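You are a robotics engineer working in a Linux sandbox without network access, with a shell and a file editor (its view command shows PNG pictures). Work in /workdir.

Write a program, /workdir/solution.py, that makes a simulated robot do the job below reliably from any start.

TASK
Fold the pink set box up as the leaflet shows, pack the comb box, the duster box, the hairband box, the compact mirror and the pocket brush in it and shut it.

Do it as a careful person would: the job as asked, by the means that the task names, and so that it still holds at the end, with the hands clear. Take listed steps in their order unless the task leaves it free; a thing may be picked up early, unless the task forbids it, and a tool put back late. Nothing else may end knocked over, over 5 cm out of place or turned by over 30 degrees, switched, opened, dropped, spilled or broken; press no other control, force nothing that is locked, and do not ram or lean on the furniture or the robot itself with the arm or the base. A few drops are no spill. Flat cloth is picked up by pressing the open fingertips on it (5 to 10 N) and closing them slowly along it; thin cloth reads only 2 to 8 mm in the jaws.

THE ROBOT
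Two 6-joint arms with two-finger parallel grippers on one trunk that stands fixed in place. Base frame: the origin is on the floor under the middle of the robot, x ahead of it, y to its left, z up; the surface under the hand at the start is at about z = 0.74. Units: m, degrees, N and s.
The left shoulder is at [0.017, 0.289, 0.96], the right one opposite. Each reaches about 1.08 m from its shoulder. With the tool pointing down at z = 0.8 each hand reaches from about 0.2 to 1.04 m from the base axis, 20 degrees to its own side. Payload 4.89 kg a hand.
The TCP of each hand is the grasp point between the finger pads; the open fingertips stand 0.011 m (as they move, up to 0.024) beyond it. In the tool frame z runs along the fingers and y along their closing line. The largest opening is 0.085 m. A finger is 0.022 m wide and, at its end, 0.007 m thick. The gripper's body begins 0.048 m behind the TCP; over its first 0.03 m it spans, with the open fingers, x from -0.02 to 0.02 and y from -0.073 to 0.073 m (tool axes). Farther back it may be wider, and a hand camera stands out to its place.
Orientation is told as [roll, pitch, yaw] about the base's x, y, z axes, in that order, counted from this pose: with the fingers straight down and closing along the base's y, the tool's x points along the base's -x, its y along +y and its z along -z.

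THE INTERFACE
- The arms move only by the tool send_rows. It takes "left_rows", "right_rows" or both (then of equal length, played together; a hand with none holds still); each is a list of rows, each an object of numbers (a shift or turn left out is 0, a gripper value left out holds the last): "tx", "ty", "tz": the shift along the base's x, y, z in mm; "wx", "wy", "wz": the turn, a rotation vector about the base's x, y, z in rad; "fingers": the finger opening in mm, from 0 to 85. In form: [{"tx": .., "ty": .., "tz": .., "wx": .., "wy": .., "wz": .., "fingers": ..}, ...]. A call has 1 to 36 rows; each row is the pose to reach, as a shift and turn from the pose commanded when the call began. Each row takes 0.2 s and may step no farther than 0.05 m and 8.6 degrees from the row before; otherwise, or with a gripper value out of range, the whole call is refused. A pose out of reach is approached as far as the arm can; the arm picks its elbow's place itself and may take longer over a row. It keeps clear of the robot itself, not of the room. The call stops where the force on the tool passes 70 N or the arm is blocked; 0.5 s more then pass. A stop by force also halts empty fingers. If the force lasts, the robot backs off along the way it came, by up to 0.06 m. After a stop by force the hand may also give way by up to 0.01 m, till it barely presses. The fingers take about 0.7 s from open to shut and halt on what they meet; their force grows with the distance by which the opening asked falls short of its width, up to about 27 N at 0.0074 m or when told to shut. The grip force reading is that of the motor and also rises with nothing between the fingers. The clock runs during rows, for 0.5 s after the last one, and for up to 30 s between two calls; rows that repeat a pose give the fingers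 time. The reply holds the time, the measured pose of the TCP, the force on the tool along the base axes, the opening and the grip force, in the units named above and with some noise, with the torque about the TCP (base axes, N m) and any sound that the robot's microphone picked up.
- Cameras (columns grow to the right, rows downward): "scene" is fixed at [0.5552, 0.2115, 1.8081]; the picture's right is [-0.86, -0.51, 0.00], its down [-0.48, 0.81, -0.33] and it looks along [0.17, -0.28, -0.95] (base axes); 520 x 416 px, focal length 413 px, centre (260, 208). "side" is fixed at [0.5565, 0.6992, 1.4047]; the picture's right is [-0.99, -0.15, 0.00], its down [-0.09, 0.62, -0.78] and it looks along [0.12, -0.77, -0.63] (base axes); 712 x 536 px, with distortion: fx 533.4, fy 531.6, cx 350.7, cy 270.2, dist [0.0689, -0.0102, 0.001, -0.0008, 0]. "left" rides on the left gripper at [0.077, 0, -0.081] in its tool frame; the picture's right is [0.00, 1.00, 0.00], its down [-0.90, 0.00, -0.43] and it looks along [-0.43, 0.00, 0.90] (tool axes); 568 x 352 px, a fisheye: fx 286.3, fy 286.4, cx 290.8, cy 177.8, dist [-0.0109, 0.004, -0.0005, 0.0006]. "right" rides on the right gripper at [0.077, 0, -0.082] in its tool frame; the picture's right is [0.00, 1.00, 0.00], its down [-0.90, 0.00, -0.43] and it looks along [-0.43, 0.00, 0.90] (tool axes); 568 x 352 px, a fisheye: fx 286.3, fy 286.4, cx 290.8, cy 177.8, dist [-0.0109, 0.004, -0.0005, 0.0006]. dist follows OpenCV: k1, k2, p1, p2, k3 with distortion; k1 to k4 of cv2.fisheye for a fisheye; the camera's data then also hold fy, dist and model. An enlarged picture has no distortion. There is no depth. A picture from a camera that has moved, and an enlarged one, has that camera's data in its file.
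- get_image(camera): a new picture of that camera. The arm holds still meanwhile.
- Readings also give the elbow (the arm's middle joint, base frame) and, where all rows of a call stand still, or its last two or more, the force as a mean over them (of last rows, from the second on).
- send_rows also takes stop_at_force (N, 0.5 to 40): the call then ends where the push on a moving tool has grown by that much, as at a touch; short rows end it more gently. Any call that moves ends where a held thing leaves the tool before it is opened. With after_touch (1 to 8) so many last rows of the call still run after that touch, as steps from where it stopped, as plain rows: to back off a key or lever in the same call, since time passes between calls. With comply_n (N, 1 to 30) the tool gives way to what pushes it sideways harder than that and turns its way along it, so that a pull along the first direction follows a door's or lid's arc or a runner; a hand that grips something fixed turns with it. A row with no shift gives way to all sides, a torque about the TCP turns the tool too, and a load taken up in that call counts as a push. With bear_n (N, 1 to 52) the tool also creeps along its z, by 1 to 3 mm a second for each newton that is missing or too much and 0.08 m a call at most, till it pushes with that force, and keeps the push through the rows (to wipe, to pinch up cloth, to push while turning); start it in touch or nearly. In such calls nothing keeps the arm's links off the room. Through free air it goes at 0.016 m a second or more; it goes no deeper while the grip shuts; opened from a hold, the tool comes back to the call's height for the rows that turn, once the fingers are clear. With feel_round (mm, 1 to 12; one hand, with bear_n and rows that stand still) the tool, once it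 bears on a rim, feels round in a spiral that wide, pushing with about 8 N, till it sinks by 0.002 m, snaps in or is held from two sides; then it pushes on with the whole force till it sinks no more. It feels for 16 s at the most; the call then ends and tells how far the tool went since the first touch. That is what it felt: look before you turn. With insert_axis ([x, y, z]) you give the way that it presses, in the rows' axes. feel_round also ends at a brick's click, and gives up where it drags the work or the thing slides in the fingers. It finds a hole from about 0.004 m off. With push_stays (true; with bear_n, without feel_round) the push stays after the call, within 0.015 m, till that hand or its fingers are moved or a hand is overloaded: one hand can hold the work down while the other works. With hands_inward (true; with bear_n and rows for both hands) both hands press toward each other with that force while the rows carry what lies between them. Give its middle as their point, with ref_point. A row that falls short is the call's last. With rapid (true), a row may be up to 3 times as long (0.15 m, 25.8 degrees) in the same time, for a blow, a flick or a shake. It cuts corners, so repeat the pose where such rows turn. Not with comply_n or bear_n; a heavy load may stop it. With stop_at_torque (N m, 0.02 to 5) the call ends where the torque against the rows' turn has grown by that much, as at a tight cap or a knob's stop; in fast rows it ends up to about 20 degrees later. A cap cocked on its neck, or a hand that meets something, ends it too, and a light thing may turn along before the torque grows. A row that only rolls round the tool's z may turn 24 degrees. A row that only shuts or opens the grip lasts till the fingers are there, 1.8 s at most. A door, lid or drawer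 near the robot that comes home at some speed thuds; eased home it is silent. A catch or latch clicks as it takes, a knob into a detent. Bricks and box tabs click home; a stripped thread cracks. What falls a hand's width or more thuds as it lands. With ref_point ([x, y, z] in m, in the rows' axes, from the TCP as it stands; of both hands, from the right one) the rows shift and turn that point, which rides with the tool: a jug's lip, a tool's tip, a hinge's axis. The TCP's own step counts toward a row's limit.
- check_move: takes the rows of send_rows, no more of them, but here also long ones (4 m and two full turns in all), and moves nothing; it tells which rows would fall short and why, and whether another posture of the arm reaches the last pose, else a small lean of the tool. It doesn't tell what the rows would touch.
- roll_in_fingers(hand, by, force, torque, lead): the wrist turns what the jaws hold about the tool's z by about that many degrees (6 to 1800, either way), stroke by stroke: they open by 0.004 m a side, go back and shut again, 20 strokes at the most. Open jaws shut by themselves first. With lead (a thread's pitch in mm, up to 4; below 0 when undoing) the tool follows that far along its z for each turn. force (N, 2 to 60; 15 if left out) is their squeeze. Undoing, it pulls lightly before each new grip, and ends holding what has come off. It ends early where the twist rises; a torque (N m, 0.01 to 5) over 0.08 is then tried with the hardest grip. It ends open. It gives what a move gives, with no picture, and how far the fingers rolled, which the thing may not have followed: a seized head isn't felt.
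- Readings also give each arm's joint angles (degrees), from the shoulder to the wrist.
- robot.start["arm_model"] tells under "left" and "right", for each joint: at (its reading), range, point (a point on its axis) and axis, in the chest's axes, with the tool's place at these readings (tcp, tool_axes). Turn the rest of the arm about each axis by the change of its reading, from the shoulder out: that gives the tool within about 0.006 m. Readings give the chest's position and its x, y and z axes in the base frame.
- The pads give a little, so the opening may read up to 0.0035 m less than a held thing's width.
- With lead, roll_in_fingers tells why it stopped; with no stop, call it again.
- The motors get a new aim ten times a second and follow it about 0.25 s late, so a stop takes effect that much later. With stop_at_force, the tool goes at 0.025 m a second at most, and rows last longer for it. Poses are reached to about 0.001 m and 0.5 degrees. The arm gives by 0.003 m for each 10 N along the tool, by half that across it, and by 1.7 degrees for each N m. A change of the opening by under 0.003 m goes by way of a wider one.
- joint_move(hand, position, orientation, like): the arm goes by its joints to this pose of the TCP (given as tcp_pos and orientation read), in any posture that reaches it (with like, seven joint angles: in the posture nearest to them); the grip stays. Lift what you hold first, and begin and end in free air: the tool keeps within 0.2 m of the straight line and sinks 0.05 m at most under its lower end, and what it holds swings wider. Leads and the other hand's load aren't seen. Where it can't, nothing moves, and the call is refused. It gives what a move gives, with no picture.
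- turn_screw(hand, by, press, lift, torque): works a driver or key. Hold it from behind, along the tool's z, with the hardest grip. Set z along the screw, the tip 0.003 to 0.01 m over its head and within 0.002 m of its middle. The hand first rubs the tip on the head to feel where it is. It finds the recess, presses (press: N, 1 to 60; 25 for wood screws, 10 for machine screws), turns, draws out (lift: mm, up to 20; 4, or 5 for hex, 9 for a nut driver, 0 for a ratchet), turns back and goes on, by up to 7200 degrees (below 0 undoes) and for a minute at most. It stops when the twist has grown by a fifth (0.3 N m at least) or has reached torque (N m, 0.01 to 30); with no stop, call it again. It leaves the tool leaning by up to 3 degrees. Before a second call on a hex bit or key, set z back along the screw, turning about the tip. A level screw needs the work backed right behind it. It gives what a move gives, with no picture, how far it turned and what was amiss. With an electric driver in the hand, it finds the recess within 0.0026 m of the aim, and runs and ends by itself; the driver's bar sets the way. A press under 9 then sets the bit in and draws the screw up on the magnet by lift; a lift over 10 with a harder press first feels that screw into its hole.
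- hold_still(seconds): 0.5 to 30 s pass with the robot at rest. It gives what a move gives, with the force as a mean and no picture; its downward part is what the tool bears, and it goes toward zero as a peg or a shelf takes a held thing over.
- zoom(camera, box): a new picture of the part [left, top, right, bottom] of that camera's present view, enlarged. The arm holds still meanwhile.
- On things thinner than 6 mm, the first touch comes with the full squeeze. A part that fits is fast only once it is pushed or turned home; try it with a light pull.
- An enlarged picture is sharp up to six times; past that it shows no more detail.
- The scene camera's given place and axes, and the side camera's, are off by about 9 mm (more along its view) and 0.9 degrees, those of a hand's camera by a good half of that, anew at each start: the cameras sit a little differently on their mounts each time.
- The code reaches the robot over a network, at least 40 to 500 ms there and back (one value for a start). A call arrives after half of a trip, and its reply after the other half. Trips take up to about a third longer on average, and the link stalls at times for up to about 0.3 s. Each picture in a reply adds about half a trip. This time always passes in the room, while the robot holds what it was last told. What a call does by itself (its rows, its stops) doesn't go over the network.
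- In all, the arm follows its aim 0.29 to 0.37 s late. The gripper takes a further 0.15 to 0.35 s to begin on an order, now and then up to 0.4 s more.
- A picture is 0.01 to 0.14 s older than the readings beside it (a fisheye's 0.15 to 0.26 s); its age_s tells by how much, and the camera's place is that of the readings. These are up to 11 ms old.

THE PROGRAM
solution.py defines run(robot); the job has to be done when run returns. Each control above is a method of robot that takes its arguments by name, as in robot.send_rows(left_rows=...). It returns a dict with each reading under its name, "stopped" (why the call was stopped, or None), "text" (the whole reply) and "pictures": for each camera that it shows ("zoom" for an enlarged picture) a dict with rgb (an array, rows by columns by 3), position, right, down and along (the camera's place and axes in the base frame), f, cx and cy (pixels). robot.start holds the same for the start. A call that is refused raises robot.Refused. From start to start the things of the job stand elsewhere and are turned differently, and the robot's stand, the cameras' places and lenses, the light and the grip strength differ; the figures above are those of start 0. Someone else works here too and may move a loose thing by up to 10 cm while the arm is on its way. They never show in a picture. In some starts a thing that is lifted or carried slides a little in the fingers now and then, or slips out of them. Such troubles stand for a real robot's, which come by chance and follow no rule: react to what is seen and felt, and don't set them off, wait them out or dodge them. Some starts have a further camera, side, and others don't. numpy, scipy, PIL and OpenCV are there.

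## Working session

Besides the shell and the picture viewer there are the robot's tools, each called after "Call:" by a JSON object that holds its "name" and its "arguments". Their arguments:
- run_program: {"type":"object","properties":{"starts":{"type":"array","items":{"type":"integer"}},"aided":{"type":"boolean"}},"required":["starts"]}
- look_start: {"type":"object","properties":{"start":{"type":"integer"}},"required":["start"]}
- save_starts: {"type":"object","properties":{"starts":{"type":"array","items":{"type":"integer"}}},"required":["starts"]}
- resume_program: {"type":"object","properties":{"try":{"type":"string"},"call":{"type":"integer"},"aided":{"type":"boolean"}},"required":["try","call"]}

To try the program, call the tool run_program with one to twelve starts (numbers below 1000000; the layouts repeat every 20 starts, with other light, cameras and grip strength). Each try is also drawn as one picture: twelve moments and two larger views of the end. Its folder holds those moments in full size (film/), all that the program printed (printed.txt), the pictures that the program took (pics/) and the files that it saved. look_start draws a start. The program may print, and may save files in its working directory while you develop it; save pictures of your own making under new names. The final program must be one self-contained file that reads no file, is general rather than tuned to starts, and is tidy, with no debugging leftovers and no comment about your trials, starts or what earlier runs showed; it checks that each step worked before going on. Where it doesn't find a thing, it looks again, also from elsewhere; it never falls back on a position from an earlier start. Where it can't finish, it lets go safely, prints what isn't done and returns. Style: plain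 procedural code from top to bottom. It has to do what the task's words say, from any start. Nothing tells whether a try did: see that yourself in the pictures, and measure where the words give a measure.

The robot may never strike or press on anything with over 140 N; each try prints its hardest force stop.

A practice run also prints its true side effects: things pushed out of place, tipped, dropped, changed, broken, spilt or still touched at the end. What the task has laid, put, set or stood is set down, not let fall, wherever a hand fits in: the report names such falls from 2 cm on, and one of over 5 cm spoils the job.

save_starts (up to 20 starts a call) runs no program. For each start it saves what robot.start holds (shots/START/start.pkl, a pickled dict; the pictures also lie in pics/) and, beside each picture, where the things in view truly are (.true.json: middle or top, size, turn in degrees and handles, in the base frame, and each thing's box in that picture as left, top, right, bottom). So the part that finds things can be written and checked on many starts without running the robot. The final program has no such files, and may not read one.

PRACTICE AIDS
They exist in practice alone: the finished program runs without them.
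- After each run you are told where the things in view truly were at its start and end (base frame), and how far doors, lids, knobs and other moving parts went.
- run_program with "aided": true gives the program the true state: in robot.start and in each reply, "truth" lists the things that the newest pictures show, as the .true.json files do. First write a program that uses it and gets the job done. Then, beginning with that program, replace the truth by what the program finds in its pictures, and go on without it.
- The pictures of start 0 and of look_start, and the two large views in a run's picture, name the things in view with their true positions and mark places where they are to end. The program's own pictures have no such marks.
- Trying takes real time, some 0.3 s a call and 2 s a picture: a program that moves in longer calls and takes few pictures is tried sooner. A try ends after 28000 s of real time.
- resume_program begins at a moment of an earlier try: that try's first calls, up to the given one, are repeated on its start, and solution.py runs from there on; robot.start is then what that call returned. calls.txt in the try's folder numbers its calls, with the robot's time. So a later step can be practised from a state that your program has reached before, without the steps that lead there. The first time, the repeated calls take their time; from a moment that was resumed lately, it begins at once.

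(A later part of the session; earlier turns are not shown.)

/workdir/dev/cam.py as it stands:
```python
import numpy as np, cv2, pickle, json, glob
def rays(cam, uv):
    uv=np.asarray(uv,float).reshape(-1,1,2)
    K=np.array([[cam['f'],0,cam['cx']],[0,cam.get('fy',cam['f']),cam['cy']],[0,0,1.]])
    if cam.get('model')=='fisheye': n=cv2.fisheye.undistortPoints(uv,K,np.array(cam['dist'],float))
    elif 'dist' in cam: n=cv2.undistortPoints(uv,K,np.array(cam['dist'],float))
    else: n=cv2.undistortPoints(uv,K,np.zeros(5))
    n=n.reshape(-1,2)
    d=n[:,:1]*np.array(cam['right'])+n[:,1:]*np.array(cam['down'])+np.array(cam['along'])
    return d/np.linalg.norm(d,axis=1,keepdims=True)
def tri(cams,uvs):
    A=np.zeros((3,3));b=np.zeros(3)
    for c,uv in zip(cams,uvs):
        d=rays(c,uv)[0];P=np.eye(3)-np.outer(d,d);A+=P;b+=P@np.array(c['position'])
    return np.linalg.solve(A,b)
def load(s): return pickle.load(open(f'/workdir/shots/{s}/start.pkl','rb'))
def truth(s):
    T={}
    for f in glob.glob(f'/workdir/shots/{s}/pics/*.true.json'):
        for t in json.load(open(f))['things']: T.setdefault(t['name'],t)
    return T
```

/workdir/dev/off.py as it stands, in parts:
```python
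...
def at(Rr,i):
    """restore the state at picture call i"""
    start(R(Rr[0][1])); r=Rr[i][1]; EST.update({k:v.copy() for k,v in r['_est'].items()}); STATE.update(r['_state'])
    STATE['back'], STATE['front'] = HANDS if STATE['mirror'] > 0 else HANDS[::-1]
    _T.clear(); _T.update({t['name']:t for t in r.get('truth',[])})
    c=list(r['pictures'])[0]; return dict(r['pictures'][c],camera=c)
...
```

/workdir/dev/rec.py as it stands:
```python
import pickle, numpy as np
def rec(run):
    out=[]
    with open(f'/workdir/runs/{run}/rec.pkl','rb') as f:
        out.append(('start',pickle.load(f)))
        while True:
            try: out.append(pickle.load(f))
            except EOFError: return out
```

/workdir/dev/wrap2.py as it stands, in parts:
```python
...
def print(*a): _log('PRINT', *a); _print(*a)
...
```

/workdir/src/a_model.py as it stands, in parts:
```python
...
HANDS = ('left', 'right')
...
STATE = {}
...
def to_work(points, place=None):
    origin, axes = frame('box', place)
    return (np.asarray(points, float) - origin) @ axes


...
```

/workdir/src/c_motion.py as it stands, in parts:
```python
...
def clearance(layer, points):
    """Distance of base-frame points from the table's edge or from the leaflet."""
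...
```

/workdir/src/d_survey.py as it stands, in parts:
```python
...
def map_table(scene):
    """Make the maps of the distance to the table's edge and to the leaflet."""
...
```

```bash
cd /workdir; cat src/g_fold.py src/h_close.py src/y_start.py src/z_run.py; cat dev/mk2.sh dev/tl.sh
```

```text
# ---------------------------------------------------------------- folding

def look(hand, y, *loose):
    """Look down on the box with the fingers over y, and find it anew. Gives the picture."""
    view = pose((0, y, 170), camera=own_side(hand))
    STATE['holds'].pop(hand, None)
    move({hand: travel(hand, view) + [view] * 2})
    picture = take(hand)
    if not locate_box(picture, *loose):
        raise Failed('the box is not where it was')
    return picture


def seen_angle(picture, name, angles):
    """Of these angles, the one at which the panel agrees best with the picture."""
    def misses(angle):
        set_folds({name: angle})
        return mismatch(picture)

    set_folds({name: min(angles, key=misses)})
    return EST[name][0]


def check_fold(hand, y, name, least, *loose):
    """Look whether the panel stands at least that far up."""
    picture = look(hand, y)
    seen_angle(picture, name, range(0, 111, 5))
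    locate_box(picture, name, *loose)
    if EST[name][0] < least:
        raise Failed(f'the {name} stands at only {EST[name][0]:.0f} degrees')


def check_ear(hand, y, name, before):
    """Look whether the ear has gone in, or still stands out where it did before."""
    picture = look(hand, y, name.split()[0] + ' wall')
    if seen_angle(picture, name, (90, before, 0)) < 90:
        raise Failed(f'the {name} still stands out')


def hold(hand, y, look_y):
    """Pin the card to the table at y with one hand, while the other one looks on from look_y."""
    if STATE['holds'].get(hand) == y:
        return
    look(other(hand), look_y)
    camera = own_side(hand)
    spots = [pose((0, y, z), (0, -0.2 * camera[1], -1), camera) for z in (20, 8, 1, -5, -5, -5)]
    move({hand: travel(hand, spots[0]) + spots[1:]})
    if not 6 < force(hand)[2] < 35:
        raise Failed('the fingers do not bear on the card as they should')
    STATE['holds'][hand] = y


def edge_pose(point, outward, camera, lean=0):
    """The shut fingers stand outward of point, touch it with their tips' edge and lean outward."""
    outward = np.array(outward, float)
    return pose(point + 11 * (outward * cosd(lean) - UP * sind(lean)), -UP * cosd(lean) - outward * sind(lean), camera)


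def round_crease(crease, outward, camera):
    """Gives the function from an angle and a radius about a level crease to the fingers' pose."""
    def at(angle, radius, lift=0):
        point = np.array(crease) + radius * (np.array(outward) * cosd(angle) + UP * sind(angle))
        return edge_pose(point + UP * lift, outward, camera)
    return at


def catch_edge(hand, at, length):
    """Press the fingers against a flat panel's edge. Gives the way on, which lifts the panel by it."""
    move({hand: travel(hand, at(0, length + 6, 40)) + [at(0, length + 6, lift) for lift in (8, 1, 1, -2.5)]})
    move({hand: [at(0, length - 4, -3)] * 3}, step=2)
    return [at(8 * i * 53 / length, length - 4 - 0.4 * i, -1) for i in (1, 2, 3, 4)]


def overfold(hand, at, length, top, seconds):
    """Fold a panel well past upright and keep it there, so that it springs back to upright."""
    way = catch_edge(hand, at, length) + [at(46, length - 6, -1), at(58, length - 6, -1), at(72, length - 8)]
    move({hand: way + [at(angle, length - 10) for angle in (86, 100, 115, top - 14, top - 4, top, top, top)]})
    wait(seconds)
    move({hand: [at(110, length - 4), at(80, length), at(60, length + 10), at(60, length + 10, 25)]})


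def fold_wall(side, hand):
    s, end = SIDES[side], own_side(hand)[1]
    ears = (side + ' front ear', side + ' back ear')
    hold(other(hand), -70 * end, 90 * end)
    overfold(hand, round_crease((106 * s, 60 * end, 0), (s, 0, 0), NEAR), 52.3, 153, 6)
    set_folds({side + ' wall': 88, ears[0]: -12, ears[1]: -12})
    check_fold(hand, 90 * end, side + ' wall', 80, *ears)


def drag_box(side, hand, goal):
    """Slide the blank to the goal by a wall that stands."""
    def astride(height, opening, place=None):
        return pose((106 * SIDES[side], 0, height), camera=own_side(hand), opening=opening, tips=0, place=place)

    park(other(hand))
    look(hand, 90 * own_side(hand)[1])
    move({hand: travel(hand, astride(62, 50)) + [astride(62, 50)] * 2})
    if feel_down(hand, astride(28, 50)):
        raise Failed('the fingers do not get astride the wall')
    move({hand: [astride(28, 0)] * 2})
    move({hand: [astride(28, 0, place) for place in np.linspace(EST['box'], goal, 6)] + [astride(28, 0, goal)] * 2}, step=15)
    EST['box'] = goal.copy()
    move({hand: [astride(28, 30)] * 2})
    look(hand, 90 * own_side(hand)[1])
    if np.abs((EST['box'] - goal) / (8, 8, 3)).max() > 1:
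        raise Failed('the blank did not come along')


def swing_ear(hand, s, end, begin, top):
    """Swing an ear in about its upright crease, well past square, and keep it there a moment."""
    def at(angle, radius=38, height=7, gap=0):
        ear = np.array([-s * sind(angle), end * cosd(angle), 0])
        face = np.array([s * cosd(angle), end * sind(angle), 0])
        tips = (106 * s, 82.3 * end, height) + radius * ear + face * (np.abs(face) @ (11, 11.5, 0) + 1 + gap)
        return pose(tips, -UP * cosd(15) - face * sind(15), NEAR)

    begin = min(0, begin + 10)
    way = travel(hand, at(begin, 40, 30, 15)) + [at(begin, 40, 7, 15)] + [at(angle) for angle in np.linspace(begin, top, 11)]
    move({hand: way + way[-1:] * 2})
    wait(2)
    move({hand: [at(120), at(90), at(60, 45), at(60, 45, 75)]})


def fold_front_ear(side):
    """Swing the ear in, then set its wall upright again."""
    front, s, name = STATE['front'], SIDES[side], side + ' front ear'
    hold(STATE['back'], 70, -90)
    before = EST[name][0]
    swing_ear(front, s, -1, before, 161)
    upright = [edge_pose((x * s, -60, 35), (s, 0, 0), NEAR) for x in (125, 112, 106, 104.5, 104.5, 104.5, 125)]
    move({front: travel(front, upright[0], 75) + upright[1:]})
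    set_folds({name: 90})
    check_ear(front, -90, name, before)


def roll_front_wall():
    """Raise the front wall against the ears, roll it over them and push it down inside."""
    front = STATE['front']
    hold(STATE['back'], 70, -90)
    inner = round_crease((0, -139, 0), FRONT, FRONT)
    wall = round_crease((0, -84.6, 0), FRONT, FRONT)
    top = round_crease((0, -88.6, 56.6), FRONT, FRONT)
    way = catch_edge(front, inner, 53) + [inner(44, 47.5, -1), inner(56, 47.5, -1), inner(68, 47.5, -1), inner(68, 47.5, -8)]
    move({front: way + [wall(angle, 81) for angle in np.linspace(35, 112, 8)]})
    move({front: [top(angle, 40) for angle in (155, 168, 178)]})
    for part in (((-69, 51, 0), (-68, 45, 0)), ((-67, 39, 0), (-66, 34, 0)), ((-67, 27, 3), (-71, 22, 6)),
                 ((-75, 20, 10),) * 2, ((-78, 20, 10),) * 2):
        move({front: [edge_pose((0, y, z), BACK, FRONT, lean) for y, z, lean in part]})
    latch_front_wall()
    set_folds({name: 89.5 for name in ('front wall', 'wall top', 'inner wall', 'near wall', 'far wall')})
    check_fold(front, -90, 'front wall', 80)
    set_folds({'front wall': 89.5})


def latch_front_wall():
    """One open finger keeps the inner wall in while the other presses the wall down till its tabs click."""
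    front = STATE['front']

    def at(y, z, roll=35, yaw=14, lean=0):
        turn = Rotation.from_euler('yxz', [-roll, -lean, -yaw], degrees=True).as_matrix()
        return pose((-35, y, z) + turn @ (35, 11, 0), -turn[:, 2], -turn[:, 1], 70)

    move({front: [opened(front, 70)] * 2})
    move({front: [at(-78, 26, roll, 0, 10) for roll in (0, 8, 16, 24, 30, 35)]
          + [at(-78.5, 25, 35, 7, 5), at(-79, 25), at(-81, 24), at(-82.5, 23), at(-82.5, 23)]})
    clicked = any('click' in move({front: [at(y, z)] * 3})
                  for y, z in ((-82.5, 6), (-82.5, 2), (-82.5, -2), (-82.5, -6), (-82.5, -10), (-84, -14)))
    move({front: [at(-80, 25), at(-65, 30, 35, 10)] + [pose((0, -40, 45), (0, 0.2, -1), FRONT, w) for w in (70, 0)]})
    if not clicked:
        raise Failed('the tabs did not click')


def fold_back_ear(side):
    back, name = STATE['back'], side + ' back ear'
    hold(STATE['front'], -45, 120)
    before = EST[name][0]
    swing_ear(back, SIDES[side], 1, before, 163)
    set_folds({name: 90})
    check_ear(back, 120, name, before)


def fold_wing(side):
    back, s = STATE['back'], SIDES[side]
    hold(STATE['front'], 150, 290)
    overfold(back, round_crease((102.5 * s, 260, 0), (s, 0, 0), NEAR), 45.5, 160, 3)
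    set_folds({side + ' wing': 92})
    check_fold(back, 290, side + ' wing', 87)


def fold_flap():
    back = STATE['back']
    hold(STATE['front'], 150, 290)
    at = round_crease((0, 298.6, 0), BACK, BACK)
    way = catch_edge(back, at, 45.4) + [at(46, 39.4, -1), at(58, 39.4, -1), at(72, 37.4), at(86, 35.4)]
    move({back: way + [at(100, 35.4)] * 2})
    wait(5)
    move({back: [at(80, 40), at(55, 44), at(45, 50), at(45, 55, 45)]})
    set_folds({'flap': 57})
    check_fold(back, 290, 'flap', 40)


# ---------------------------------------------------------------- shutting the lid

def on_lid(wall, lid, length, flap=0, down_flap=0):
    """A point on the outside of the lid, or of its flap, with the three creases at these angles."""
    def ray(angle):
        return np.array([0, cosd(angle), sind(angle)])

    return ((0, 84.6, 0) + 52.1 * ray(wall) + length * ray(wall + lid) + down_flap * ray(wall + lid + flap)
            + 0.85 * ray(wall + lid + flap - 90))


def behind_lid(wall, lid, length, lean):
    return edge_pose(on_lid(wall, lid, length), BACK, BACK, lean)


def astride_flap(wall, lid, flap, opening, away=0):
    angle = wall + lid + flap
    return pose(on_lid(wall, lid, 161.9, flap, 18 + away), (0, -cosd(angle), -sind(angle)), NEAR, opening, 0)


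def on_front_wall(height):
    return pose((0, -85, height), (0, sind(30), -cosd(30)), FRONT)


def raise_lid():
    """Crease the back wall by lifting the lid by its flap, so that a finger fits under the lid."""
    front, back = STATE['front'], STATE['back']
    look(back, 290)
    move({front: travel(front, on_front_wall(60)) + [on_front_wall(z) for z in (53, 49, 49, 49)],
          back: travel(back, astride_flap(0, 0, 80, 60, 60)) + [astride_flap(0, 0, 80, 60, away) for away in (60, 20, 0)]})
    if force(front)[2] < 3:
        raise Failed('the fingers do not bear on the front wall')
    move({back: [astride_flap(0, 0, 80, 0)] * 2})

    def lifted(wall):
        lid = min(wall, 14)
        return astride_flap(wall, lid, max(40, 80 - 0.55 * (wall + lid)), 0)

    move({back: [lifted(wall) for wall in (2, 6, 12, 20, 30, 40, 50, 58, 60, 60)]})
    wait(4)
    move({back: [lifted(wall) for wall in (50, 40, 30)] + [astride_flap(22, 6, 58, 0)]})
    move({back: [astride_flap(22, 6, 58, 70)] * 2})
    move({back: [astride_flap(22, 6, 58, 70, 50), edge_pose((0, 370, 180), BACK, BACK, 30)]})
    set_folds({'back wall': 22, 'lid': 6})
    take(back)


def shut_lid():
    """The back hand swings the lid over while the front hand tucks the flap in behind the front wall."""
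    front, back = STATE['front'], STATE['back']

    def in_front(point, lean=25):
        return edge_pose(point, FRONT, FRONT, lean)

    move({back: [edge_pose((0, 345, 40), BACK, BACK, 50), edge_pose((0, 310, 28), BACK, BACK, 50)]})
    move({back: [behind_lid(8, 3, 135, 50)]})
    move({back: [behind_lid(min(89, slope - 6), max(6, slope - 89), 130, np.clip(108 - slope, 30, 50))
                 for slope in (18, 24, 30, 36, 44, 52, 60, 69, 77, 85, 93, 101, 109)] + [behind_lid(89, 20, 110, 30)]}, step=20)
    move({front: [on_front_wall(60), in_front((0, -140, 80)), in_front((0, -140, 125))]})
    move({back: [behind_lid(89, lid, 110, 25) for lid in (28, 36, 44, 52, 58, 63, 66, 66)]}, step=20)
    take(front)
    move({front: [in_front(on_lid(90, 66, 161.9, flap, 33)) for flap in (45, 64, 64)]})
    for part in (((66, 76, 33), (66, 90, 33), (66, 104, 33), (67, 113, 33)), ((72, 112, 31), (76, 110, 26)),
                 ((79, 106, 20), (80, 100, 18))):
        move({front: [in_front(on_lid(90, lid, 161.9, flap, down)) for lid, flap, down in part],
              back: [behind_lid(90, lid, 110, 25) for lid, _, _ in part]}, step=20)
    move({front: [in_front((0, -110, 70), 30), in_front((0, -110, 35), 40), in_front((0, -87, 35), 40)]})
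    move({back: [behind_lid(90, lid, length, 25) for lid, length in ((84, 110), (88, 110), (88, 130), (90.5, 130), (90.5, 130))]},
         step=15)
    wait(8)
    move({back: [raised(STATE[back], height) for height in (65, 200)],
          front: [in_front((0, -130, 45), 40), in_front((0, -180, 150), 40)]}, step=25)
    set_folds({'back wall': 88, 'lid': 94, 'flap': 86})
    look(front, -90)
    park(front)
    view = edge_pose((0, 140, 90), BACK, BACK, 35)
    move({back: travel(back, view) + [view] * 2})
    take(back)


def start(robot):
    STATE.clear()
    STATE.update(robot=robot, reply=robot.start, table=740.0, mirror=1, carrying=None, holds={}, found=set(), packed=[],
                 neutral={camera: 0.07 for camera in HANDS + ('scene',)})
    STATE.update({hand: measured(hand) + (min(85, width(hand)),) for hand in HANDS})
    EST.update({camera: np.zeros(6) for camera in STATE['neutral']})
    EST.update({thing: np.zeros(3) for thing in ('box', *ITEMS)})
    EST['lift'] = np.zeros(1)
    set_folds({name: 0 for name in PANELS})



def attempt(step, *arguments):
    """Do a step. If it fails, let go, find everything anew and do it again."""
    for tries_left in (2, 1, 0):
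        try:
            return step(*arguments)
        except Failed as trouble:
            print(f'{step.__name__}: {trouble}')
            if not tries_left:
                raise
            if STATE['carrying']:
                let_go(STATE['carrying'])
            park(*HANDS)
            scene = take_scene()
            locate_box(scene)
            find_items(scene)


def run(robot):
    start(robot)
    survey()
    side, hand = choose_first_wall()
    goal = choose_place(side)
    attempt(make_room, goal)
    park(*HANDS)
    stays = np.allclose(goal, EST['box'])
    attempt(fold_wall, side, hand)
    if not stays:
        attempt(drag_box, side, hand, goal)
    attempt(fold_wall, 'far' if side == 'near' else 'near', STATE['front'])
    fold_front_ear('near')
    fold_front_ear('far')
    roll_front_wall()
    fold_back_ear('near')
    fold_back_ear('far')
    fold_wing('far')
    fold_wing('near')
    fold_flap()
    for name in ITEMS:
        attempt(pack, name)
    raise_lid()
    shut_lid()
    park(*HANDS)
#!/bin/bash
# mk2.sh main [try call]
cd /workdir
if [ -n "$2" ]; then R="('$2', $3)"; else R=None; fi
(cat src/[a-w]_*.py src/y_start.py src/$1.py; echo "RESUME = $R"; cat dev/wrap2.py) > solution.py; python3 -m py_compile solution.py; python3 -m pyflakes solution.py 2>/dev/null
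#!/bin/bash
# tl.sh run n : last n log lines before the traceback, with the error
for d in /workdir/runs/$1; do echo "== $(basename $d)"; grep -v '^  File\|^    \|^Traceback\|^$\|^END' $d/log.txt | tail -$2 | cut -c1-${3:-170}; done
```

```bash
cd /workdir; ls runs | tail -20; dev/tl.sh '036_start*' 10; cat dev/wrap2.py; cat dev/t10.py dev/off.py
```

```text
034_start5
034_start7
034_start8
034_start9
035_start0
035_start1
035_start13
035_start17
035_start19
035_start2
035_start7
035_start9
036_start21
036_start22
036_start25
036_start27
036_start33
036_start36
036_start37
036_start39
== 036_start21
[89] latch_front_wall t=215.9 F(-2,6,4) B(-1,1,20) wt=49 iw=129 Ns=90
[90] <genexpr> t=217.9 F(-4,2,16) w=71.8 B(-1,1,19) wt=55 iw=123
[91] <genexpr> t=219.3 F(-4,3,20) w=72.4 B(-0,1,19) wt=73 iw=106
[92] <genexpr> t=220.8 F(-6,2,26) w=72.6 B(0,1,19) 
[93] <genexpr> t=222.8 F(-6,0,38) w=73.5 B(1,0,18) 
[94] <genexpr> t=224.2 F(-5,2,46) w=74.4 B(1,0,18) 
[95] <genexpr> t=225.6 F(-4,4,53) w=75.5 B(1,-0,17) 
[96] latch_front_wall t=227.0 B(-0,1,3) stopped in row 4 (left hand): the held thing left the tool; the commanded pose is now the  wt=53
[97] latch_front_wall t=230.0 F(-0,2,5) B(-1,1,21) iw=88 wt=30 fw=77
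<run_path>.Failed: the tabs did not click
== 036_start22
   > pocket brush sup=0.89 [507. -96. 173.] err=(-1.5,0.8,3.4)
[233] close_in t=499.4 
[234] close_in pic right 
   > pocket brush sup=0.85 [508. -96. 174.] err=(-1.7,0.7,4.1)
[235] close_in t=501.1 
[236] close_in pic right 
   > search pocket brush sup=0.32 [ 548. -101.  172.] err=(-42.4,0.1,2.3)
   > pocket brush sup=0.32 [ 548. -101.  172.] err=(-42.4,0.1,2.3)
PRINT pack: the pocket brush is not where it was
<run_path>.Failed: the pocket brush is not where it was
== 036_start25
[229] shut_lid t=584.4 B(-1,5,10) lid=92 flap=89
[230] shut_lid t=593.3 B(-0,3,11) 
[231] shut_lid t=595.6 lid=94 flap=86
[232] look t=598.6 
[233] look pic right 
   > box True sup=0.77 [ 650. -166.  104.] err=(1.1,-1.5,0.14)
[234] park t=603.4 
[235] shut_lid t=606.4 Nbe=90
[236] shut_lid pic left 
[237] park t=611.5 
== 036_start27
[129] overfold t=321.3 F(-4,-2,15) 
[130] overfold t=322.9 F(-4,-1,14) Fw=94
[131] look t=327.0 F(-3,-2,15) 
[132] look pic right 
   > box True sup=0.93 [609. -38. -75.] err=(-1.3,0.3,0.15)
   > seen far wing 95.0
   > box True sup=0.94 [609. -38. -75.] err=(-1.0,0.3,0.14) far wing=93
[133] catch_edge t=332.0 F(-4,-2,15) B(-1,-0,7) 
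[134] catch_edge t=334.2 F(-3,-1,15) B(-10,-0,14) stops so far: 1, the hardest at 70 N stopped in row 8 (right hand): the force on the tool passed its limit at 70 N (the 
<run_path>.Failed: stopped in row 8 (right hand): the force on the tool passed its limit at 70 N (the readings are from after the stop); the commanded pose is now the mea
== 036_start33
[238] shut_lid t=549.7 B(-2,5,15) stops so far: 1, the hardest at 70 N lid=92 flap=89
[239] shut_lid t=558.4 B(-2,4,15) stops so far: 1, the hardest at 70 N 
[240] shut_lid t=560.6 stops so far: 1, the hardest at 70 N lid=94 flap=86
[241] look t=563.3 stops so far: 1, the hardest at 70 N 
[242] look pic left 
   > box True sup=0.78 [ 640.   54. -104.] err=(0.6,-0.2,0.13)
[243] park t=567.6 stops so far: 1, the hardest at 70 N 
[244] shut_lid t=570.4 stops so far: 1, the hardest at 70 N 
[245] shut_lid pic right 
[246] park t=574.6 stops so far: 1, the hardest at 70 N 
== 036_start36
[231] shut_lid t=593.4 B(-2,6,18) lid=92 flap=89
[232] shut_lid t=602.5 B(-1,6,18) 
[233] shut_lid t=604.9 lid=94 flap=86
[234] look t=608.0 
[235] look pic left 
   > box True sup=0.82 [603. -60. -85.] err=(1.5,-1.0,0.27)
[236] park t=613.2 
[237] shut_lid t=616.2 Nbe=90 Fbe=90
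[238] shut_lid pic right 
[239] park t=620.7 
== 036_start37
[115] latch_front_wall t=269.5 B(-1,1,17) 
[116] latch_front_wall t=272.9 B(-2,1,18) 
[117] <genexpr> t=274.3 B(-1,1,18) 
[118] <genexpr> t=275.7 B(-1,1,17) F(-2,0,3) 
[119] <genexpr> t=277.1 B(-0,1,17) F(-2,0,4) Ns=86
[120] <genexpr> t=278.5 B(-1,1,17) F(-3,0,5) Ns=82
[121] <genexpr> t=280.5 B(-0,1,17) F(-2,0,4) Ns=80
[122] <genexpr> t=281.9 B(-0,0,17) F(-2,2,6) Ns=78
[123] latch_front_wall t=284.9 B(0,1,17) 
<run_path>.Failed: the tabs did not click
== 036_start39
[135] overfold t=307.4 F(-4,-0,17) 
[136] overfold t=308.9 F(-4,1,16) Fw=92
[137] look t=312.7 F(-4,0,17) 
[138] look pic right 
   > box True sup=0.96 [610.  -5. -98.] err=(0.6,0.1,0.10)
   > seen far wing 90.0
   > box True sup=0.96 [610.  -5. -98.] err=(0.5,0.1,0.06) far wing=91
[139] catch_edge t=317.2 F(-3,-0,17) B(-3,1,6) 
[140] catch_edge t=318.6 B(5,-2,2) stops so far: 1, the hardest at 70 N stopped in row 5 (right hand): the force on the tool passed its limit at 70 N (the reading 
<run_path>.Failed: stopped in row 5 (right hand): the force on the tool passed its limit at 70 N (the readings are from after the stop); the commanded pose is now the mea

# ---- dev wrapper: records replies, logs against the truth; replays the first calls of an earlier try when resuming
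import pickle as _pk, time as _time, traceback as _tb
_LOG = open('log.txt', 'w'); _T = {}; _N = [0]; _t0 = _time.time(); _fresh = [set()]
def _log(*a): _LOG.write(' '.join(map(str, a)) + '\n'); _LOG.flush()
_print = print
def print(*a): _log('PRINT', *a); _print(*a)
def _true_box(T):
    P = {'right side': (106.1, 0), 'left side': (-106.1, 0), 'front wall': (0, -84.6), 'back wall': (0, 84.6)}
    P2 = {'lid': (0, 136.7), 'lid flap': (0, 298.6), 'left lid wing': (-102.5, 218.1), 'right lid wing': (102.5, 218.1), 'wall top': (0, -136.8), 'inner wall': (0, -141.3)}
    T = {n[13:]: t for n, t in T.items() if n.startswith('pink set box')}
    if '' not in T: return None
    A = [(0, 0)]; B = [T['']['centre'][:2]]
    for n, t in T.items():
        if n in P: A.append(P[n]); B.append(t['pivot'][:2])
        elif n in P2 and t['pivot'][2] < 0.7425: A.append(P2[n]); B.append(t['pivot'][:2])
    A = np.array(A, float); B = np.array(B) * 1000; a0 = np.radians(T['']['yaw']); a = A - A.mean(0); b = B - B.mean(0); w = 3600.
    yaw = np.arctan2((a[:, 0] * b[:, 1] - a[:, 1] * b[:, 0]).sum() + w * np.sin(a0), (a * b).sum() + w * np.cos(a0))
    R = np.array([[np.cos(yaw), -np.sin(yaw)], [np.sin(yaw), np.cos(yaw)]]); c = B.mean(0) - R @ A.mean(0)
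    return np.array([c[0], c[1], wrap(np.degrees(yaw) + 90)])
def _short(n):
    n = n[13:]; m = STATE.get('mirror', 1)
    n = n.replace('right', 'far' if m > 0 else 'near').replace('left', 'near' if m > 0 else 'far'); w = n.split()
    return {'inner wall': 'iw', 'wall top': 'wt', 'front wall': 'fw', 'back wall': 'bw', 'lid': 'lid', 'lid flap': 'flap'}.get(n) or (w[0][0].upper() + ('s' if 'side' in n else 'w' if 'wing' in n else w[1][0] + 'e'))
_ang = {}
def _truth(r):
    if 'truth' not in r or not r['truth']: return ''
    T = {t['name']: t for t in r['truth']}; _T.clear(); _T.update(T); ch = []
    for n, t in T.items():
        if 'now' in t:
            k = _short(n)
            if abs(t['now'] - _ang.get(k, 0)) > 1.4: _ang[k] = t['now']; ch.append(f"{k}={t['now']:.0f}")
    return ' '.join(ch)
def _err(thing):
    if thing == 'box':
        t = _true_box(_T)
        if t is None: return ''
        e = EST['box'] - t; w = frame()[1].T @ [e[0], e[1], 0]
        return f"err=({w[0]:.1f},{w[1]:.1f},{wrap(e[2]):.2f})"
    if thing not in _T: return ''
    t = _T[thing]; w = frame(thing)[1].T @ (np.append(EST[thing][:2], 0) - 1000 * np.append(t['centre'][:2], 0))
    return f"err=({w[0]:.1f},{w[1]:.1f},{wrap(2 * (EST[thing][2] - t['yaw'])) / 2 * (thing != 'compact mirror'):.1f})" + (f" TILT={t['tilt']}" if t['tilt'] > 3 else '')
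class _Rec:
    def __init__(s, robot):
        s.robot = robot; s.Refused = robot.Refused; s.past = []; s.i = 0; s.start = robot.start
        if RESUME:
            with open(f'/workdir/runs/{RESUME[0]}/rec.pkl', 'rb') as f:
                s.start = _pk.load(f)
                while len(s.past) < RESUME[1]: s.past.append(_pk.load(f))
        s.f = open('rec.pkl', 'wb'); _pk.dump(dict(s.start), s.f); _truth(s.start)
    def __getattr__(s, name):
        def call(**kw):
            if s.i < len(s.past):
                n, r = s.past[s.i]
                assert n == name, (s.i, n, name)
            else:
                try: r = dict(getattr(s.robot, name)(**kw))
                except s.Refused as e: r = str(e)
            s.i += 1; _N[0] = s.i
            if name in ('get_image', 'zoom') and not isinstance(r, str):
                r['_est'] = {k: v.copy() for k, v in EST.items()}
                r['_state'] = {k: STATE[k] for k in ('mirror', 'neutral', 'table', 'carrying')}
            _pk.dump((name, r), s.f); s.f.flush()
            if isinstance(r, str): _log(f'[{s.i}] REFUSED', r); raise s.Refused(r)
            who = [f.name for f in _tb.extract_stack()[:-1] if f.name not in ('move', 'take', 'wait', 'inner', '<listcomp>', 'feel_down')][-1]
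            if name in ('get_image', 'zoom'): _log(f"[{s.i}] {who} pic {kw['camera']}", _truth(r))
            else:
                extra = [l[:90] for l in r['text'].split('\n') if not l.startswith(('time_s', 'left_', 'right_', 'chest', 'truth', 'left joints', 'right joints'))]
                fs = ''
                for h in HANDS:
                    f = frame()[1].T @ np.array(r.get(h + '_mean force', r[h + '_ft_force'])); tag = 'F' if h == STATE.get('front') else 'B'
                    if abs(f).max() > 2.5: fs += f" {tag}({f[0]:.0f},{f[1]:.0f},{f[2]:.0f})"
                    if h + '_rows' in kw and r[h + '_width'] > 0.001 and r[h + '_gripper_force'] > 5: fs += f" w={r[h + '_width'] * 1000:.1f}"
                _log(f"[{s.i}] {who} t={r['time_s']}{fs}", *extra, _truth(r))
            return r
        return call
def _hook(name, after):
    if name not in globals(): return
    f = globals()[name]
    def inner(*a, **k):
        out = f(*a, **k); after(out, *a); return out
    globals()[name] = inner
_sup = [0]
_hook('fit', lambda out, *a: _sup.__setitem__(0, out))
_hook('locate_box', lambda out, pic, *loose: _log(f"   > box {out} sup={_sup[0]:.2f} {EST['box'].round(0)} {_err('box')}", *(f"{n}={EST[n][0]:.0f}" for n in loose)))
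_hook('locate_item', lambda out, thing, *a: _log(f"   > {thing} sup={float(out or 0):.2f} {EST[thing].round(0)} {_err(thing)}"))
_hook('search', lambda out, thing, *a: _log(f"   > search {thing} sup={out:.2f} {EST[thing].round(0)} {_err(thing)}"))
_hook('calibrate', lambda out, *a: _log(f"   > calibrated {_err('box')}", *(EST[c].round(1) for c in ('left', 'right', 'scene')), {k: round(float(v), 2) for k, v in STATE['neutral'].items()}))
_hook('measure_table', lambda out, *a: _log("   > table", STATE['table'], np.round(STATE.get('touched', 0), 1)))
_hook('seen_angle', lambda out, pic, name, *a: _log("   > seen", name, np.round(out)))
_hook('slide_in_fingers', lambda out, name, *a: _log("   > slide", np.round(out, 1), _err(name)))
_hook('choose_place', lambda out, *a: _log("   > place", EST['box'].round(0), '->', np.round(out)))
_hook('lid_gap', lambda out, *a: _log("   > lid gap", np.round(out, 1)))
_inner_run = run
def run(robot):
    try: _inner_run(_Rec(robot))
    except Exception: _log(_tb.format_exc()); _print('CRASH')
    _log('END real', round(_time.time() - _t0))
exec(open('/workdir/dev/off.py').read())
ims=[]
for a in sys.argv[2:]:
    r,i=a.split(':'); pic=at(rec(r),int(i)); ims.append(tagged(pic['rgb'].copy(),a))
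montage(ims,int(sys.argv[1]))
import sys, time, glob; sys.path.insert(0,'/workdir/dev')
from cam import load, truth
from rec import rec
from PIL import Image
for f in sorted(glob.glob('/workdir/src/[a-w]_*.py'))+['/workdir/src/y_start.py']: exec(open(f).read())
_w=open('/workdir/dev/wrap2.py').read(); exec(_w[_w.index('def _true_box'):_w.index('class _Rec')]); _T={}
class R:
    def __init__(s,st): s.start=st
def scene(s):
    st=load(s); start(R(st)); T=truth(s); _T.clear(); _T.update(T); pic=dict(st['pictures']['scene'],camera='scene')
    tb=_true_box(T); STATE['mirror']=np.sign(sind(tb[2])); EST['box']=tb
    STATE['back'], STATE['front'] = HANDS if STATE['mirror'] > 0 else HANDS[::-1]
    fit('box',[pic],{'scene':(9,9,15,1,1,1)},(20,16,12,8,5,3,3)); note_white(pic)
    return pic,T
def at(Rr,i):
    """restore the state at picture call i"""
    start(R(Rr[0][1])); r=Rr[i][1]; EST.update({k:v.copy() for k,v in r['_est'].items()}); STATE.update(r['_state'])
    STATE['back'], STATE['front'] = HANDS if STATE['mirror'] > 0 else HANDS[::-1]
    _T.clear(); _T.update({t['name']:t for t in r.get('truth',[])})
    c=list(r['pictures'])[0]; return dict(r['pictures'][c],camera=c)
def overlay(pic,things):
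    im=pic['rgb'].copy()
    for t in things:
        cs=cv2.findContours(silhouette(pic,t),cv2.RETR_LIST,cv2.CHAIN_APPROX_NONE)[0]; cv2.drawContours(im,cs,-1,(0,255,255),1)
    return im
def montage(ims,cols,w=None,name='a'):
    w=w or ims[0].shape[1]; ims=[cv2.resize(i,(w,int(i.shape[0]*w/i.shape[1])),interpolation=cv2.INTER_AREA) for i in ims]; h=max(i.shape[0] for i in ims)
    out=np.zeros((h*((len(ims)+cols-1)//cols),w*cols,3),np.uint8)
    for k,i in enumerate(ims): out[k//cols*h:k//cols*h+i.shape[0],k%cols*w:(k%cols+1)*w]=i
    Image.fromarray(out).save(f'/workdir/dev/{name}.png')
def tagged(im,text):
    im=np.ascontiguousarray(im); cv2.putText(im,str(text),(5,18),0,0.55,(255,255,0),2); return im
```

```bash
cd /workdir; for s in 21 37; do echo == $s; grep -n 'fold_front_ear\|roll_front_wall\|swing_ear\|catch_edge' runs/036_start$s/log.txt | head -0; awk '/swing_ear/{f=1} f' runs/036_start$s/log.txt | grep -v '^  File\|^    ' | cut -c1-150 | head -62; done
```

```text
== 21
[67] swing_ear t=162.4 B(-3,-0,22) Nfe=155 Ns=84
[68] swing_ear t=165.1 B(-3,-0,22) 
[69] swing_ear t=167.1 B(-3,1,21) Nfe=88
[70] fold_front_ear t=169.9 B(-4,2,20) Ns=87
[71] look t=173.9 B(-4,-1,20) 
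[72] look pic left 
   > box True sup=0.90 [560. -15. -93.] err=(0.9,1.0,-0.16) near wall=87
   > seen near front ear 90.0
[73] swing_ear t=180.8 B(-3,-1,20) Ffe=157 Fs=84
[74] swing_ear t=183.4 B(-3,-1,20) 
[75] swing_ear t=185.6 B(-1,1,20) Ffe=89
[76] fold_front_ear t=188.4 B(-1,2,20) Fs=88
[77] look t=192.4 B(-1,1,19) 
[78] look pic left 
   > box True sup=0.94 [560. -15. -93.] err=(0.7,0.9,-0.15) far wall=87
   > seen far front ear 90.0
[79] catch_edge t=195.4 F(-2,-2,5) B(-1,-1,19) 
[80] catch_edge t=197.8 F(-3,-13,9) B(-1,-0,19) 
[81] roll_front_wall t=202.0 B(-1,2,20) iw=59 wt=10 fw=84 Nfe=89
[82] roll_front_wall t=203.4 B(-1,1,20) iw=81 wt=12
[83] roll_front_wall t=204.6 F(0,-0,3) B(-1,1,21) iw=114 fw=88
[84] roll_front_wall t=205.8 B(-2,2,19) iw=133 wt=10 fw=90
[85] roll_front_wall t=207.0 F(-0,4,4) B(-0,1,20) iw=136 wt=24
[86] roll_front_wall t=208.2 F(-1,4,2) B(-0,1,20) iw=133 wt=35
[87] roll_front_wall t=209.4 F(-1,5,0) B(-0,1,20) wt=41 Fs=89
[88] latch_front_wall t=212.5 F(1,3,0) B(-1,0,20) wt=32
[89] latch_front_wall t=215.9 F(-2,6,4) B(-1,1,20) wt=49 iw=129 Ns=90
[90] <genexpr> t=217.9 F(-4,2,16) w=71.8 B(-1,1,19) wt=55 iw=123
[91] <genexpr> t=219.3 F(-4,3,20) w=72.4 B(-0,1,19) wt=73 iw=106
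[92] <genexpr> t=220.8 F(-6,2,26) w=72.6 B(0,1,19) 
[93] <genexpr> t=222.8 F(-6,0,38) w=73.5 B(1,0,18) 
[94] <genexpr> t=224.2 F(-5,2,46) w=74.4 B(1,0,18) 
[95] <genexpr> t=225.6 F(-4,4,53) w=75.5 B(1,-0,17) 
[96] latch_front_wall t=227.0 B(-0,1,3) stopped in row 4 (left hand): the held thing left the tool; the commanded pose is now the  wt=53
[97] latch_front_wall t=230.0 F(-0,2,5) B(-1,1,21) iw=88 wt=30 fw=77
Traceback (most recent call last):
<run_path>.Failed: the tabs did not click

END real 471
== 37
[94] swing_ear t=218.7 B(-4,1,18) Nfe=154 Ns=85
[95] swing_ear t=221.4 B(-4,1,18) 
[96] swing_ear t=223.6 B(-3,1,18) Nfe=87
[97] fold_front_ear t=226.4 B(-3,1,17) Ns=88
[98] look t=230.4 B(-3,1,18) 
[99] look pic right 
   > box True sup=0.94 [ 663. -142.  103.] err=(0.4,-0.3,0.08) near wall=87
   > seen near front ear 90.0
[100] swing_ear t=237.3 B(-2,1,18) Ffe=156 Fs=86
[101] swing_ear t=240.0 B(-2,0,18) 
[102] swing_ear t=242.0 B(-1,1,18) Ffe=88
[103] fold_front_ear t=245.7 B(-2,2,16) Fs=88
[104] look t=249.7 B(-1,1,17) 
[105] look pic right 
   > box True sup=0.96 [ 663. -142.  103.] err=(0.1,-0.5,0.17) far wall=88
   > seen far front ear 90.0
[106] catch_edge t=252.8 B(-1,0,17) F(-1,0,6) 
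[107] catch_edge t=255.2 B(-1,2,17) F(-0,-5,6) 
[108] roll_front_wall t=259.2 B(-2,2,17) fw=12 iw=35
[109] roll_front_wall t=260.6 B(-1,1,18) 
[110] roll_front_wall t=261.8 B(-2,1,17) 
[111] roll_front_wall t=263.0 B(-2,2,18) 
[112] roll_front_wall t=265.1 B(0,1,18) 
[113] roll_front_wall t=266.3 B(-2,1,18) 
[114] roll_front_wall t=267.5 B(-2,2,18) 
[115] latch_front_wall t=269.5 B(-1,1,17) 
[116] latch_front_wall t=272.9 B(-2,1,18) 
[117] <genexpr> t=274.3 B(-1,1,18) 
[118] <genexpr> t=275.7 B(-1,1,17) F(-2,0,3) 
[119] <genexpr> t=277.1 B(-0,1,17) F(-2,0,4) Ns=86
[120] <genexpr> t=278.5 B(-1,1,17) F(-3,0,5) Ns=82
[121] <genexpr> t=280.5 B(-0,1,17) F(-2,0,4) Ns=80
[122] <genexpr> t=281.9 B(-0,0,17) F(-2,2,6) Ns=78
[123] latch_front_wall t=284.9 B(0,1,17) 
Traceback (most recent call last):
<run_path>.Failed: the tabs did not click

END real 560
```

```bash
cd /workdir; for s in 036_start22 036_start25 036_start27 036_start33 036_start36 036_start39 035_start0 035_start9; do echo == $s; awk '/seen far front ear/{f=1;next} /look/{if(f) exit} f' runs/$s/log.txt | cut -c1-120 | sed -e 's/ t=[0-9.]*//' -e 's/roll_front_wall/r/' -e 's/latch_front_wall/l/' -e 's/<genexpr>/g/' -e 's/catch_edge/c/' -e 's/ B([^)]*)//' -e 's/^\[[0-9]*\] //' | tr '\n' '|'; echo; done
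```

```text
== 036_start22
c F(-2,2,6) |c F(-2,-13,8) |r iw=56 wt=10 fw=87 Ffe=89 Nfe=89 Fs=84|r iw=79 wt=12|r F(-0,2,8) iw=110 fw=90 Ffe=90|r F(0,3,11) iw=115 wt=20|r F(2,6,10) iw=118 wt=35 Fs=86|r F(1,4,3) iw=119 wt=48|r F(1,3,0) iw=125 wt=49|l F(0,3,-0) iw=128 wt=42|l F(-1,6,4) wt=52|g F(-6,9,14) wt=55 iw=124|g F(-3,6,19) w=71.9 wt=84 iw=97|g F(-5,4,25) w=72.7 heard: click, click wt=88 iw=92|l stopped in row 4 (left hand): the held thing left the tool; the commanded pose is|l Fs=89|
== 036_start25
c F(-2,1,7) |c F(-1,-7,5) |r iw=58 wt=10 fw=85|r iw=80 wt=12|r F(0,0,3) iw=114 wt=11|r F(-1,2,3) iw=134 fw=89|r F(-0,4,4) iw=138 wt=22 fw=91|r F(-0,5,4) iw=134 wt=36|r F(1,6,2) iw=132 wt=41|l F(-0,3,0) iw=133 wt=32|l F(-2,7,5) wt=50 iw=129 Ns=90|g F(-4,8,16) w=72.0 wt=54 iw=125|g F(-6,8,21) w=73.5 wt=65 iw=115|g F(-7,8,25) w=73.0 heard: click, click wt=88 iw=92|l stopped in row 4 (right hand): the held thing left the tool; the commanded pose is now the|l |
== 036_start27
c F(-1,1,7) |c F(-0,-13,9) |r iw=67 wt=11 fw=77|r iw=85 fw=80|r F(0,-0,4) iw=109 fw=84|r iw=129 fw=88 Fs=90|r F(1,5,5) iw=139 wt=20 fw=91|r F(1,7,4) iw=136 wt=30 Ffe=90|r F(3,7,0) iw=132 wt=40|l F(2,3,-0) wt=31|l F(1,8,3) wt=49 iw=129|g F(-3,8,15) w=73.2 wt=54 iw=125|g F(-4,7,21) w=72.7 wt=85 iw=96|g F(-3,5,26) w=73.2 heard: click, click wt=88 iw=91|l stopped in row 3 (left hand): the held thing left the tool; the commanded pose |l |
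== 036_start33
c F(-1,0,4) stops so far: 1, the hardest at 70 N |c F(-1,-9,6) stops so far: 1, the hardest at 70 N |r stops so far: 1, the hardest at 70 N iw=56 wt=10 fw=88 Ffe=90|r stops so far: 1, the hardest at 70 N iw=77 wt=13 fw=90|r F(-0,0,3) stops so far: 1, the hardest at 70 N iw=112 fw=86|r F(-0,3,2) stops so far: 1, the hardest at 70 N iw=130 wt=11 fw=88|r F(1,5,4) stops so far: 1, the hardest at 70 N iw=139 wt=20 fw=91|r F(-0,5,3) stops so far: 1, the hardest at 70 N iw=134 wt=33|r F(-1,6,1) stops so far: 1, the hardest at 70 N iw=132 wt=40|l F(1,3,0) stops so far: 1, the hardest at 70 N wt=33|l F(-1,7,3) stops so far: 1, the hardest at 70 N wt=51 iw=128|g F(-3,9,17) w=73.1 stops so far: 1, the hardest at 70 N wt=55 iw=125 Ns=90|g F(-4,8,22) w=73.4 stops so far: 1, the hardest at 70 N wt=69 iw=111|g F(-4,7,27) w=73.4 stops so far: 1, the hardest at 70 N wt=86 iw=94 Ns=89|g F(-2,7,34) w=74.1 heard: click, click stops so far: 1, the hardest at 70 N wt=88 iw=9|l stops so far: 1, the hardest at 70 N stopped in row 3 (left hand): the held thing left th|l stops so far: 1, the hardest at 70 N |
== 036_start36
c F(-4,-0,9) |c F(-3,-14,12) |r iw=56 wt=10 fw=88|r iw=78 wt=13|r F(1,-0,3) iw=115 wt=11 fw=85|r iw=134 fw=89|r F(-0,5,5) iw=139 wt=21 fw=91 Nfe=90|r F(-1,4,3) iw=135 wt=33|r F(1,6,2) iw=132 wt=41|l F(1,3,0) wt=34|l F(-2,6,4) wt=49 iw=129|g F(-3,5,15) w=72.1 wt=55 iw=124|g F(-4,4,19) w=72.6 wt=85 iw=95|g F(-6,4,25) w=73.3 heard: click, click wt=88 iw=91|l stopped in row 3 (left hand): the held thing left the tool; the commanded pose is now the |l |
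== 036_start39
c F(-4,0,7) |c F(0,-9,7) |r iw=61 wt=11 fw=84|r iw=81 wt=12 fw=86 Ffe=89|r F(1,1,4) iw=116 wt=10|r F(1,2,3) iw=132 fw=89|r F(1,4,5) iw=139 wt=20 fw=91|r F(1,6,3) iw=135 wt=32|r F(1,6,2) iw=133 wt=39|l F(1,3,1) iw=134 wt=29|l F(-1,6,4) wt=48 iw=129|g F(-4,7,16) w=72.0 wt=54 iw=125|g F(-5,7,21) w=72.4 wt=76 iw=105|g F(-4,5,26) w=72.7 heard: click, click wt=88 iw=92|l stopped in row 3 (left hand): the held thing left the tool; the commanded pose is now the|l |
== 035_start0

== 035_start9
```

```bash
cd /workdir; for s in 27 39; do echo == $s; grep -n 'place\|table' runs/036_start$s/log.txt | cut -c1-150; tail -22 runs/036_start$s/log.txt | grep -v '^  File\|^    '| cut -c1-200 | head -12; done; echo; grep -n -B8 -A6 'PRINT' runs/036_start33/log.txt | cut -c1-220
```

```text
== 27
4:[3] measure_table t=9.2 
5:[4] measure_table t=11.5 stopped in row 8 (left hand): the force on the tool changed by as much as was asked; the c 
6:[5] measure_table t=13.8 
7:[6] measure_table t=18.4 
8:[7] measure_table t=20.6 stopped in row 7 (right hand): the force on the tool changed by as much as was asked; the  
9:[8] measure_table t=22.9 
10:   > table 740.0 0
31:   > place [619. -37. -69.] -> [609. -37. -75.]
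[134] catch_edge t=334.2 F(-3,-1,15) B(-10,-0,14) stops so far: 1, the hardest at 70 N stopped in row 8 (right hand): the force on the tool passed its limit at 70 N (the reading 
Traceback (most recent call last):
<run_path>.Failed: stopped in row 8 (right hand): the force on the tool passed its limit at 70 N (the readings are from after the stop); the commanded pose is now the measured one

END real 705
== 39
12:[9] measure_table t=21.8 
13:[10] measure_table t=24.0 stopped in row 8 (left hand): the force on the tool changed by as much as was asked; the c 
14:[11] measure_table t=26.1 
15:[12] measure_table t=30.6 
16:[13] measure_table t=32.9 stopped in row 9 (right hand): the force on the tool changed by as much as was asked; the  
17:[14] measure_table t=35.0 
18:   > table 740.1 0
39:   > place [ 637.   -8. -109.] -> [607.  -8. -99.]
[140] catch_edge t=318.6 B(5,-2,2) stops so far: 1, the hardest at 70 N stopped in row 5 (right hand): the force on the tool passed its limit at 70 N (the reading 
Traceback (most recent call last):
<run_path>.Failed: stopped in row 5 (right hand): the force on the tool passed its limit at 70 N (the readings are from after the stop); the commanded pose is now the measured one

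END real 636

47-   > duster box sup=0.97 [ 877. -410.   15.] err=(0.5,-0.3,0.1)
48-[36] park t=71.8 
49-[37] look t=76.2 
50-[38] look pic left 
51-   > box True sup=0.98 [ 645.   50. -115.] err=(-0.1,1.0,0.19)
52-[39] hold t=82.1 B(-3,4,17) 
53-[40] catch_edge t=86.5 F(-2,0,8) B(-4,1,17) 
54-[41] catch_edge t=88.3 F(2,-0,3) B(0,1,3) stops so far: 1, the hardest at 70 N stopped in row 6 (left hand): the force on the tool passed its limit at 70 N (the readings 
55:PRINT fold_wall: stopped in row 6 (left hand): the force on the tool passed its limit at 70 N (the readings are from after the stop); the commanded pose is now the measured one
56-[42] park t=93.1 stops so far: 1, the hardest at 70 N 
57-[43] take_scene pic scene 
58-[44] take_scene pic scene 
59-[45] take_scene pic scene 
60-[46] take_scene pic scene 
61-   > box True sup=0.98 [ 645.   50. -115.] err=(0.2,1.0,-0.20)
```

```bash
cd /workdir; cat dev/rec.py; cat > dev/t16.py <<'E'
exec(open('/workdir/dev/off.py').read())
import pickle
for r in sys.argv[1:]:
    Rr=rec(r)
    idx=[i for i,(n,x) in enumerate(Rr) if n=='zoom'][:4]
    tiles=[Rr[i][1]['pictures']['zoom'] for i in idx]
    later=[i for i,(n,x) in enumerate(Rr) if n=='get_image' and i>idx[-1]]
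    at(Rr,later[0]); sc=dict(tiles[0],camera='scene',rgb=np.vstack([np.hstack([tiles[0]['rgb'],tiles[1]['rgb']]),np.hstack([tiles[2]['rgb'],tiles[3]['rgb']])]))
    map_table(sc); E=STATE['edge']; L=STATE.get('leaflet')
    print(r,[ (t['name'],np.round(np.array(t['centre'])*1000),t.get('size'),t.get('yaw')) for t in Rr[0][1]['truth'] if 'table' in t['name'] or 'desk' in t['name'] or 'bench' in t['name']])
    for i,(n,x) in enumerate(Rr):
        if n=='send_rows' and 'passed its limit' in x['text']:
            j=max(k for k in later if k<i); at(Rr,j); STATE['edge']=E
            for h in HANDS:
                p=1000*np.array(x[h+'_tcp_pos']); print('  ',i,h,p.round(0),to_work(p).round(1),'edge',clearance('edge',p).round(0), x[h+'_joint angles'])
            print('   ',x['text'][:400].split('\n')[0])
E
python3 dev/t16.py 036_start27 036_start39 036_start33
```

```text
import pickle, numpy as np
def rec(run):
    out=[]
    with open(f'/workdir/runs/{run}/rec.pkl','rb') as f:
        out.append(('start',pickle.load(f)))
        while True:
            try: out.append(pickle.load(f))
            except EOFError: return out
036_start27 []
   134 left [ 648. -177.  768.] [  0.6 145.   27.5] edge 253.0 [34.0, 56.3, 0.0, 65.4, 130.2, 82.7, -39.7]
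   134 right [ 526. -331.  764.] [-159.5  259.7   23.8] edge 131.0 [-5.7, 23.3, 0.0, 128.0, 151.0, 89.8, -20.9]
    time_s: 334.2
036_start39 []
   140 left [ 589. -149.  768.] [  0.4 146.1  27.8] edge 194.0 [34.0, 49.7, 0.0, 77.8, 132.9, 79.9, -63.6]
   140 right [ 415. -238.  768.] [-159.   258.9   27.8] edge 20.0 [7.6, 16.1, 0.0, 140.3, 156.6, 90.1, 15.9]
    time_s: 318.6
036_start33 []
   41 left [517. 175. 764.] [-168.7  -59.    23.9] edge 72.0 [13.3, 27.1, 0.0, 121.0, 148.1, 90.1, -12.0]
   41 right [614. -17. 767.] [ 0.7 73.8 27.3] edge 169.0 [22.0, 40.0, 0.0, 98.8, 147.0, 82.2, -42.3]
    time_s: 88.3
```

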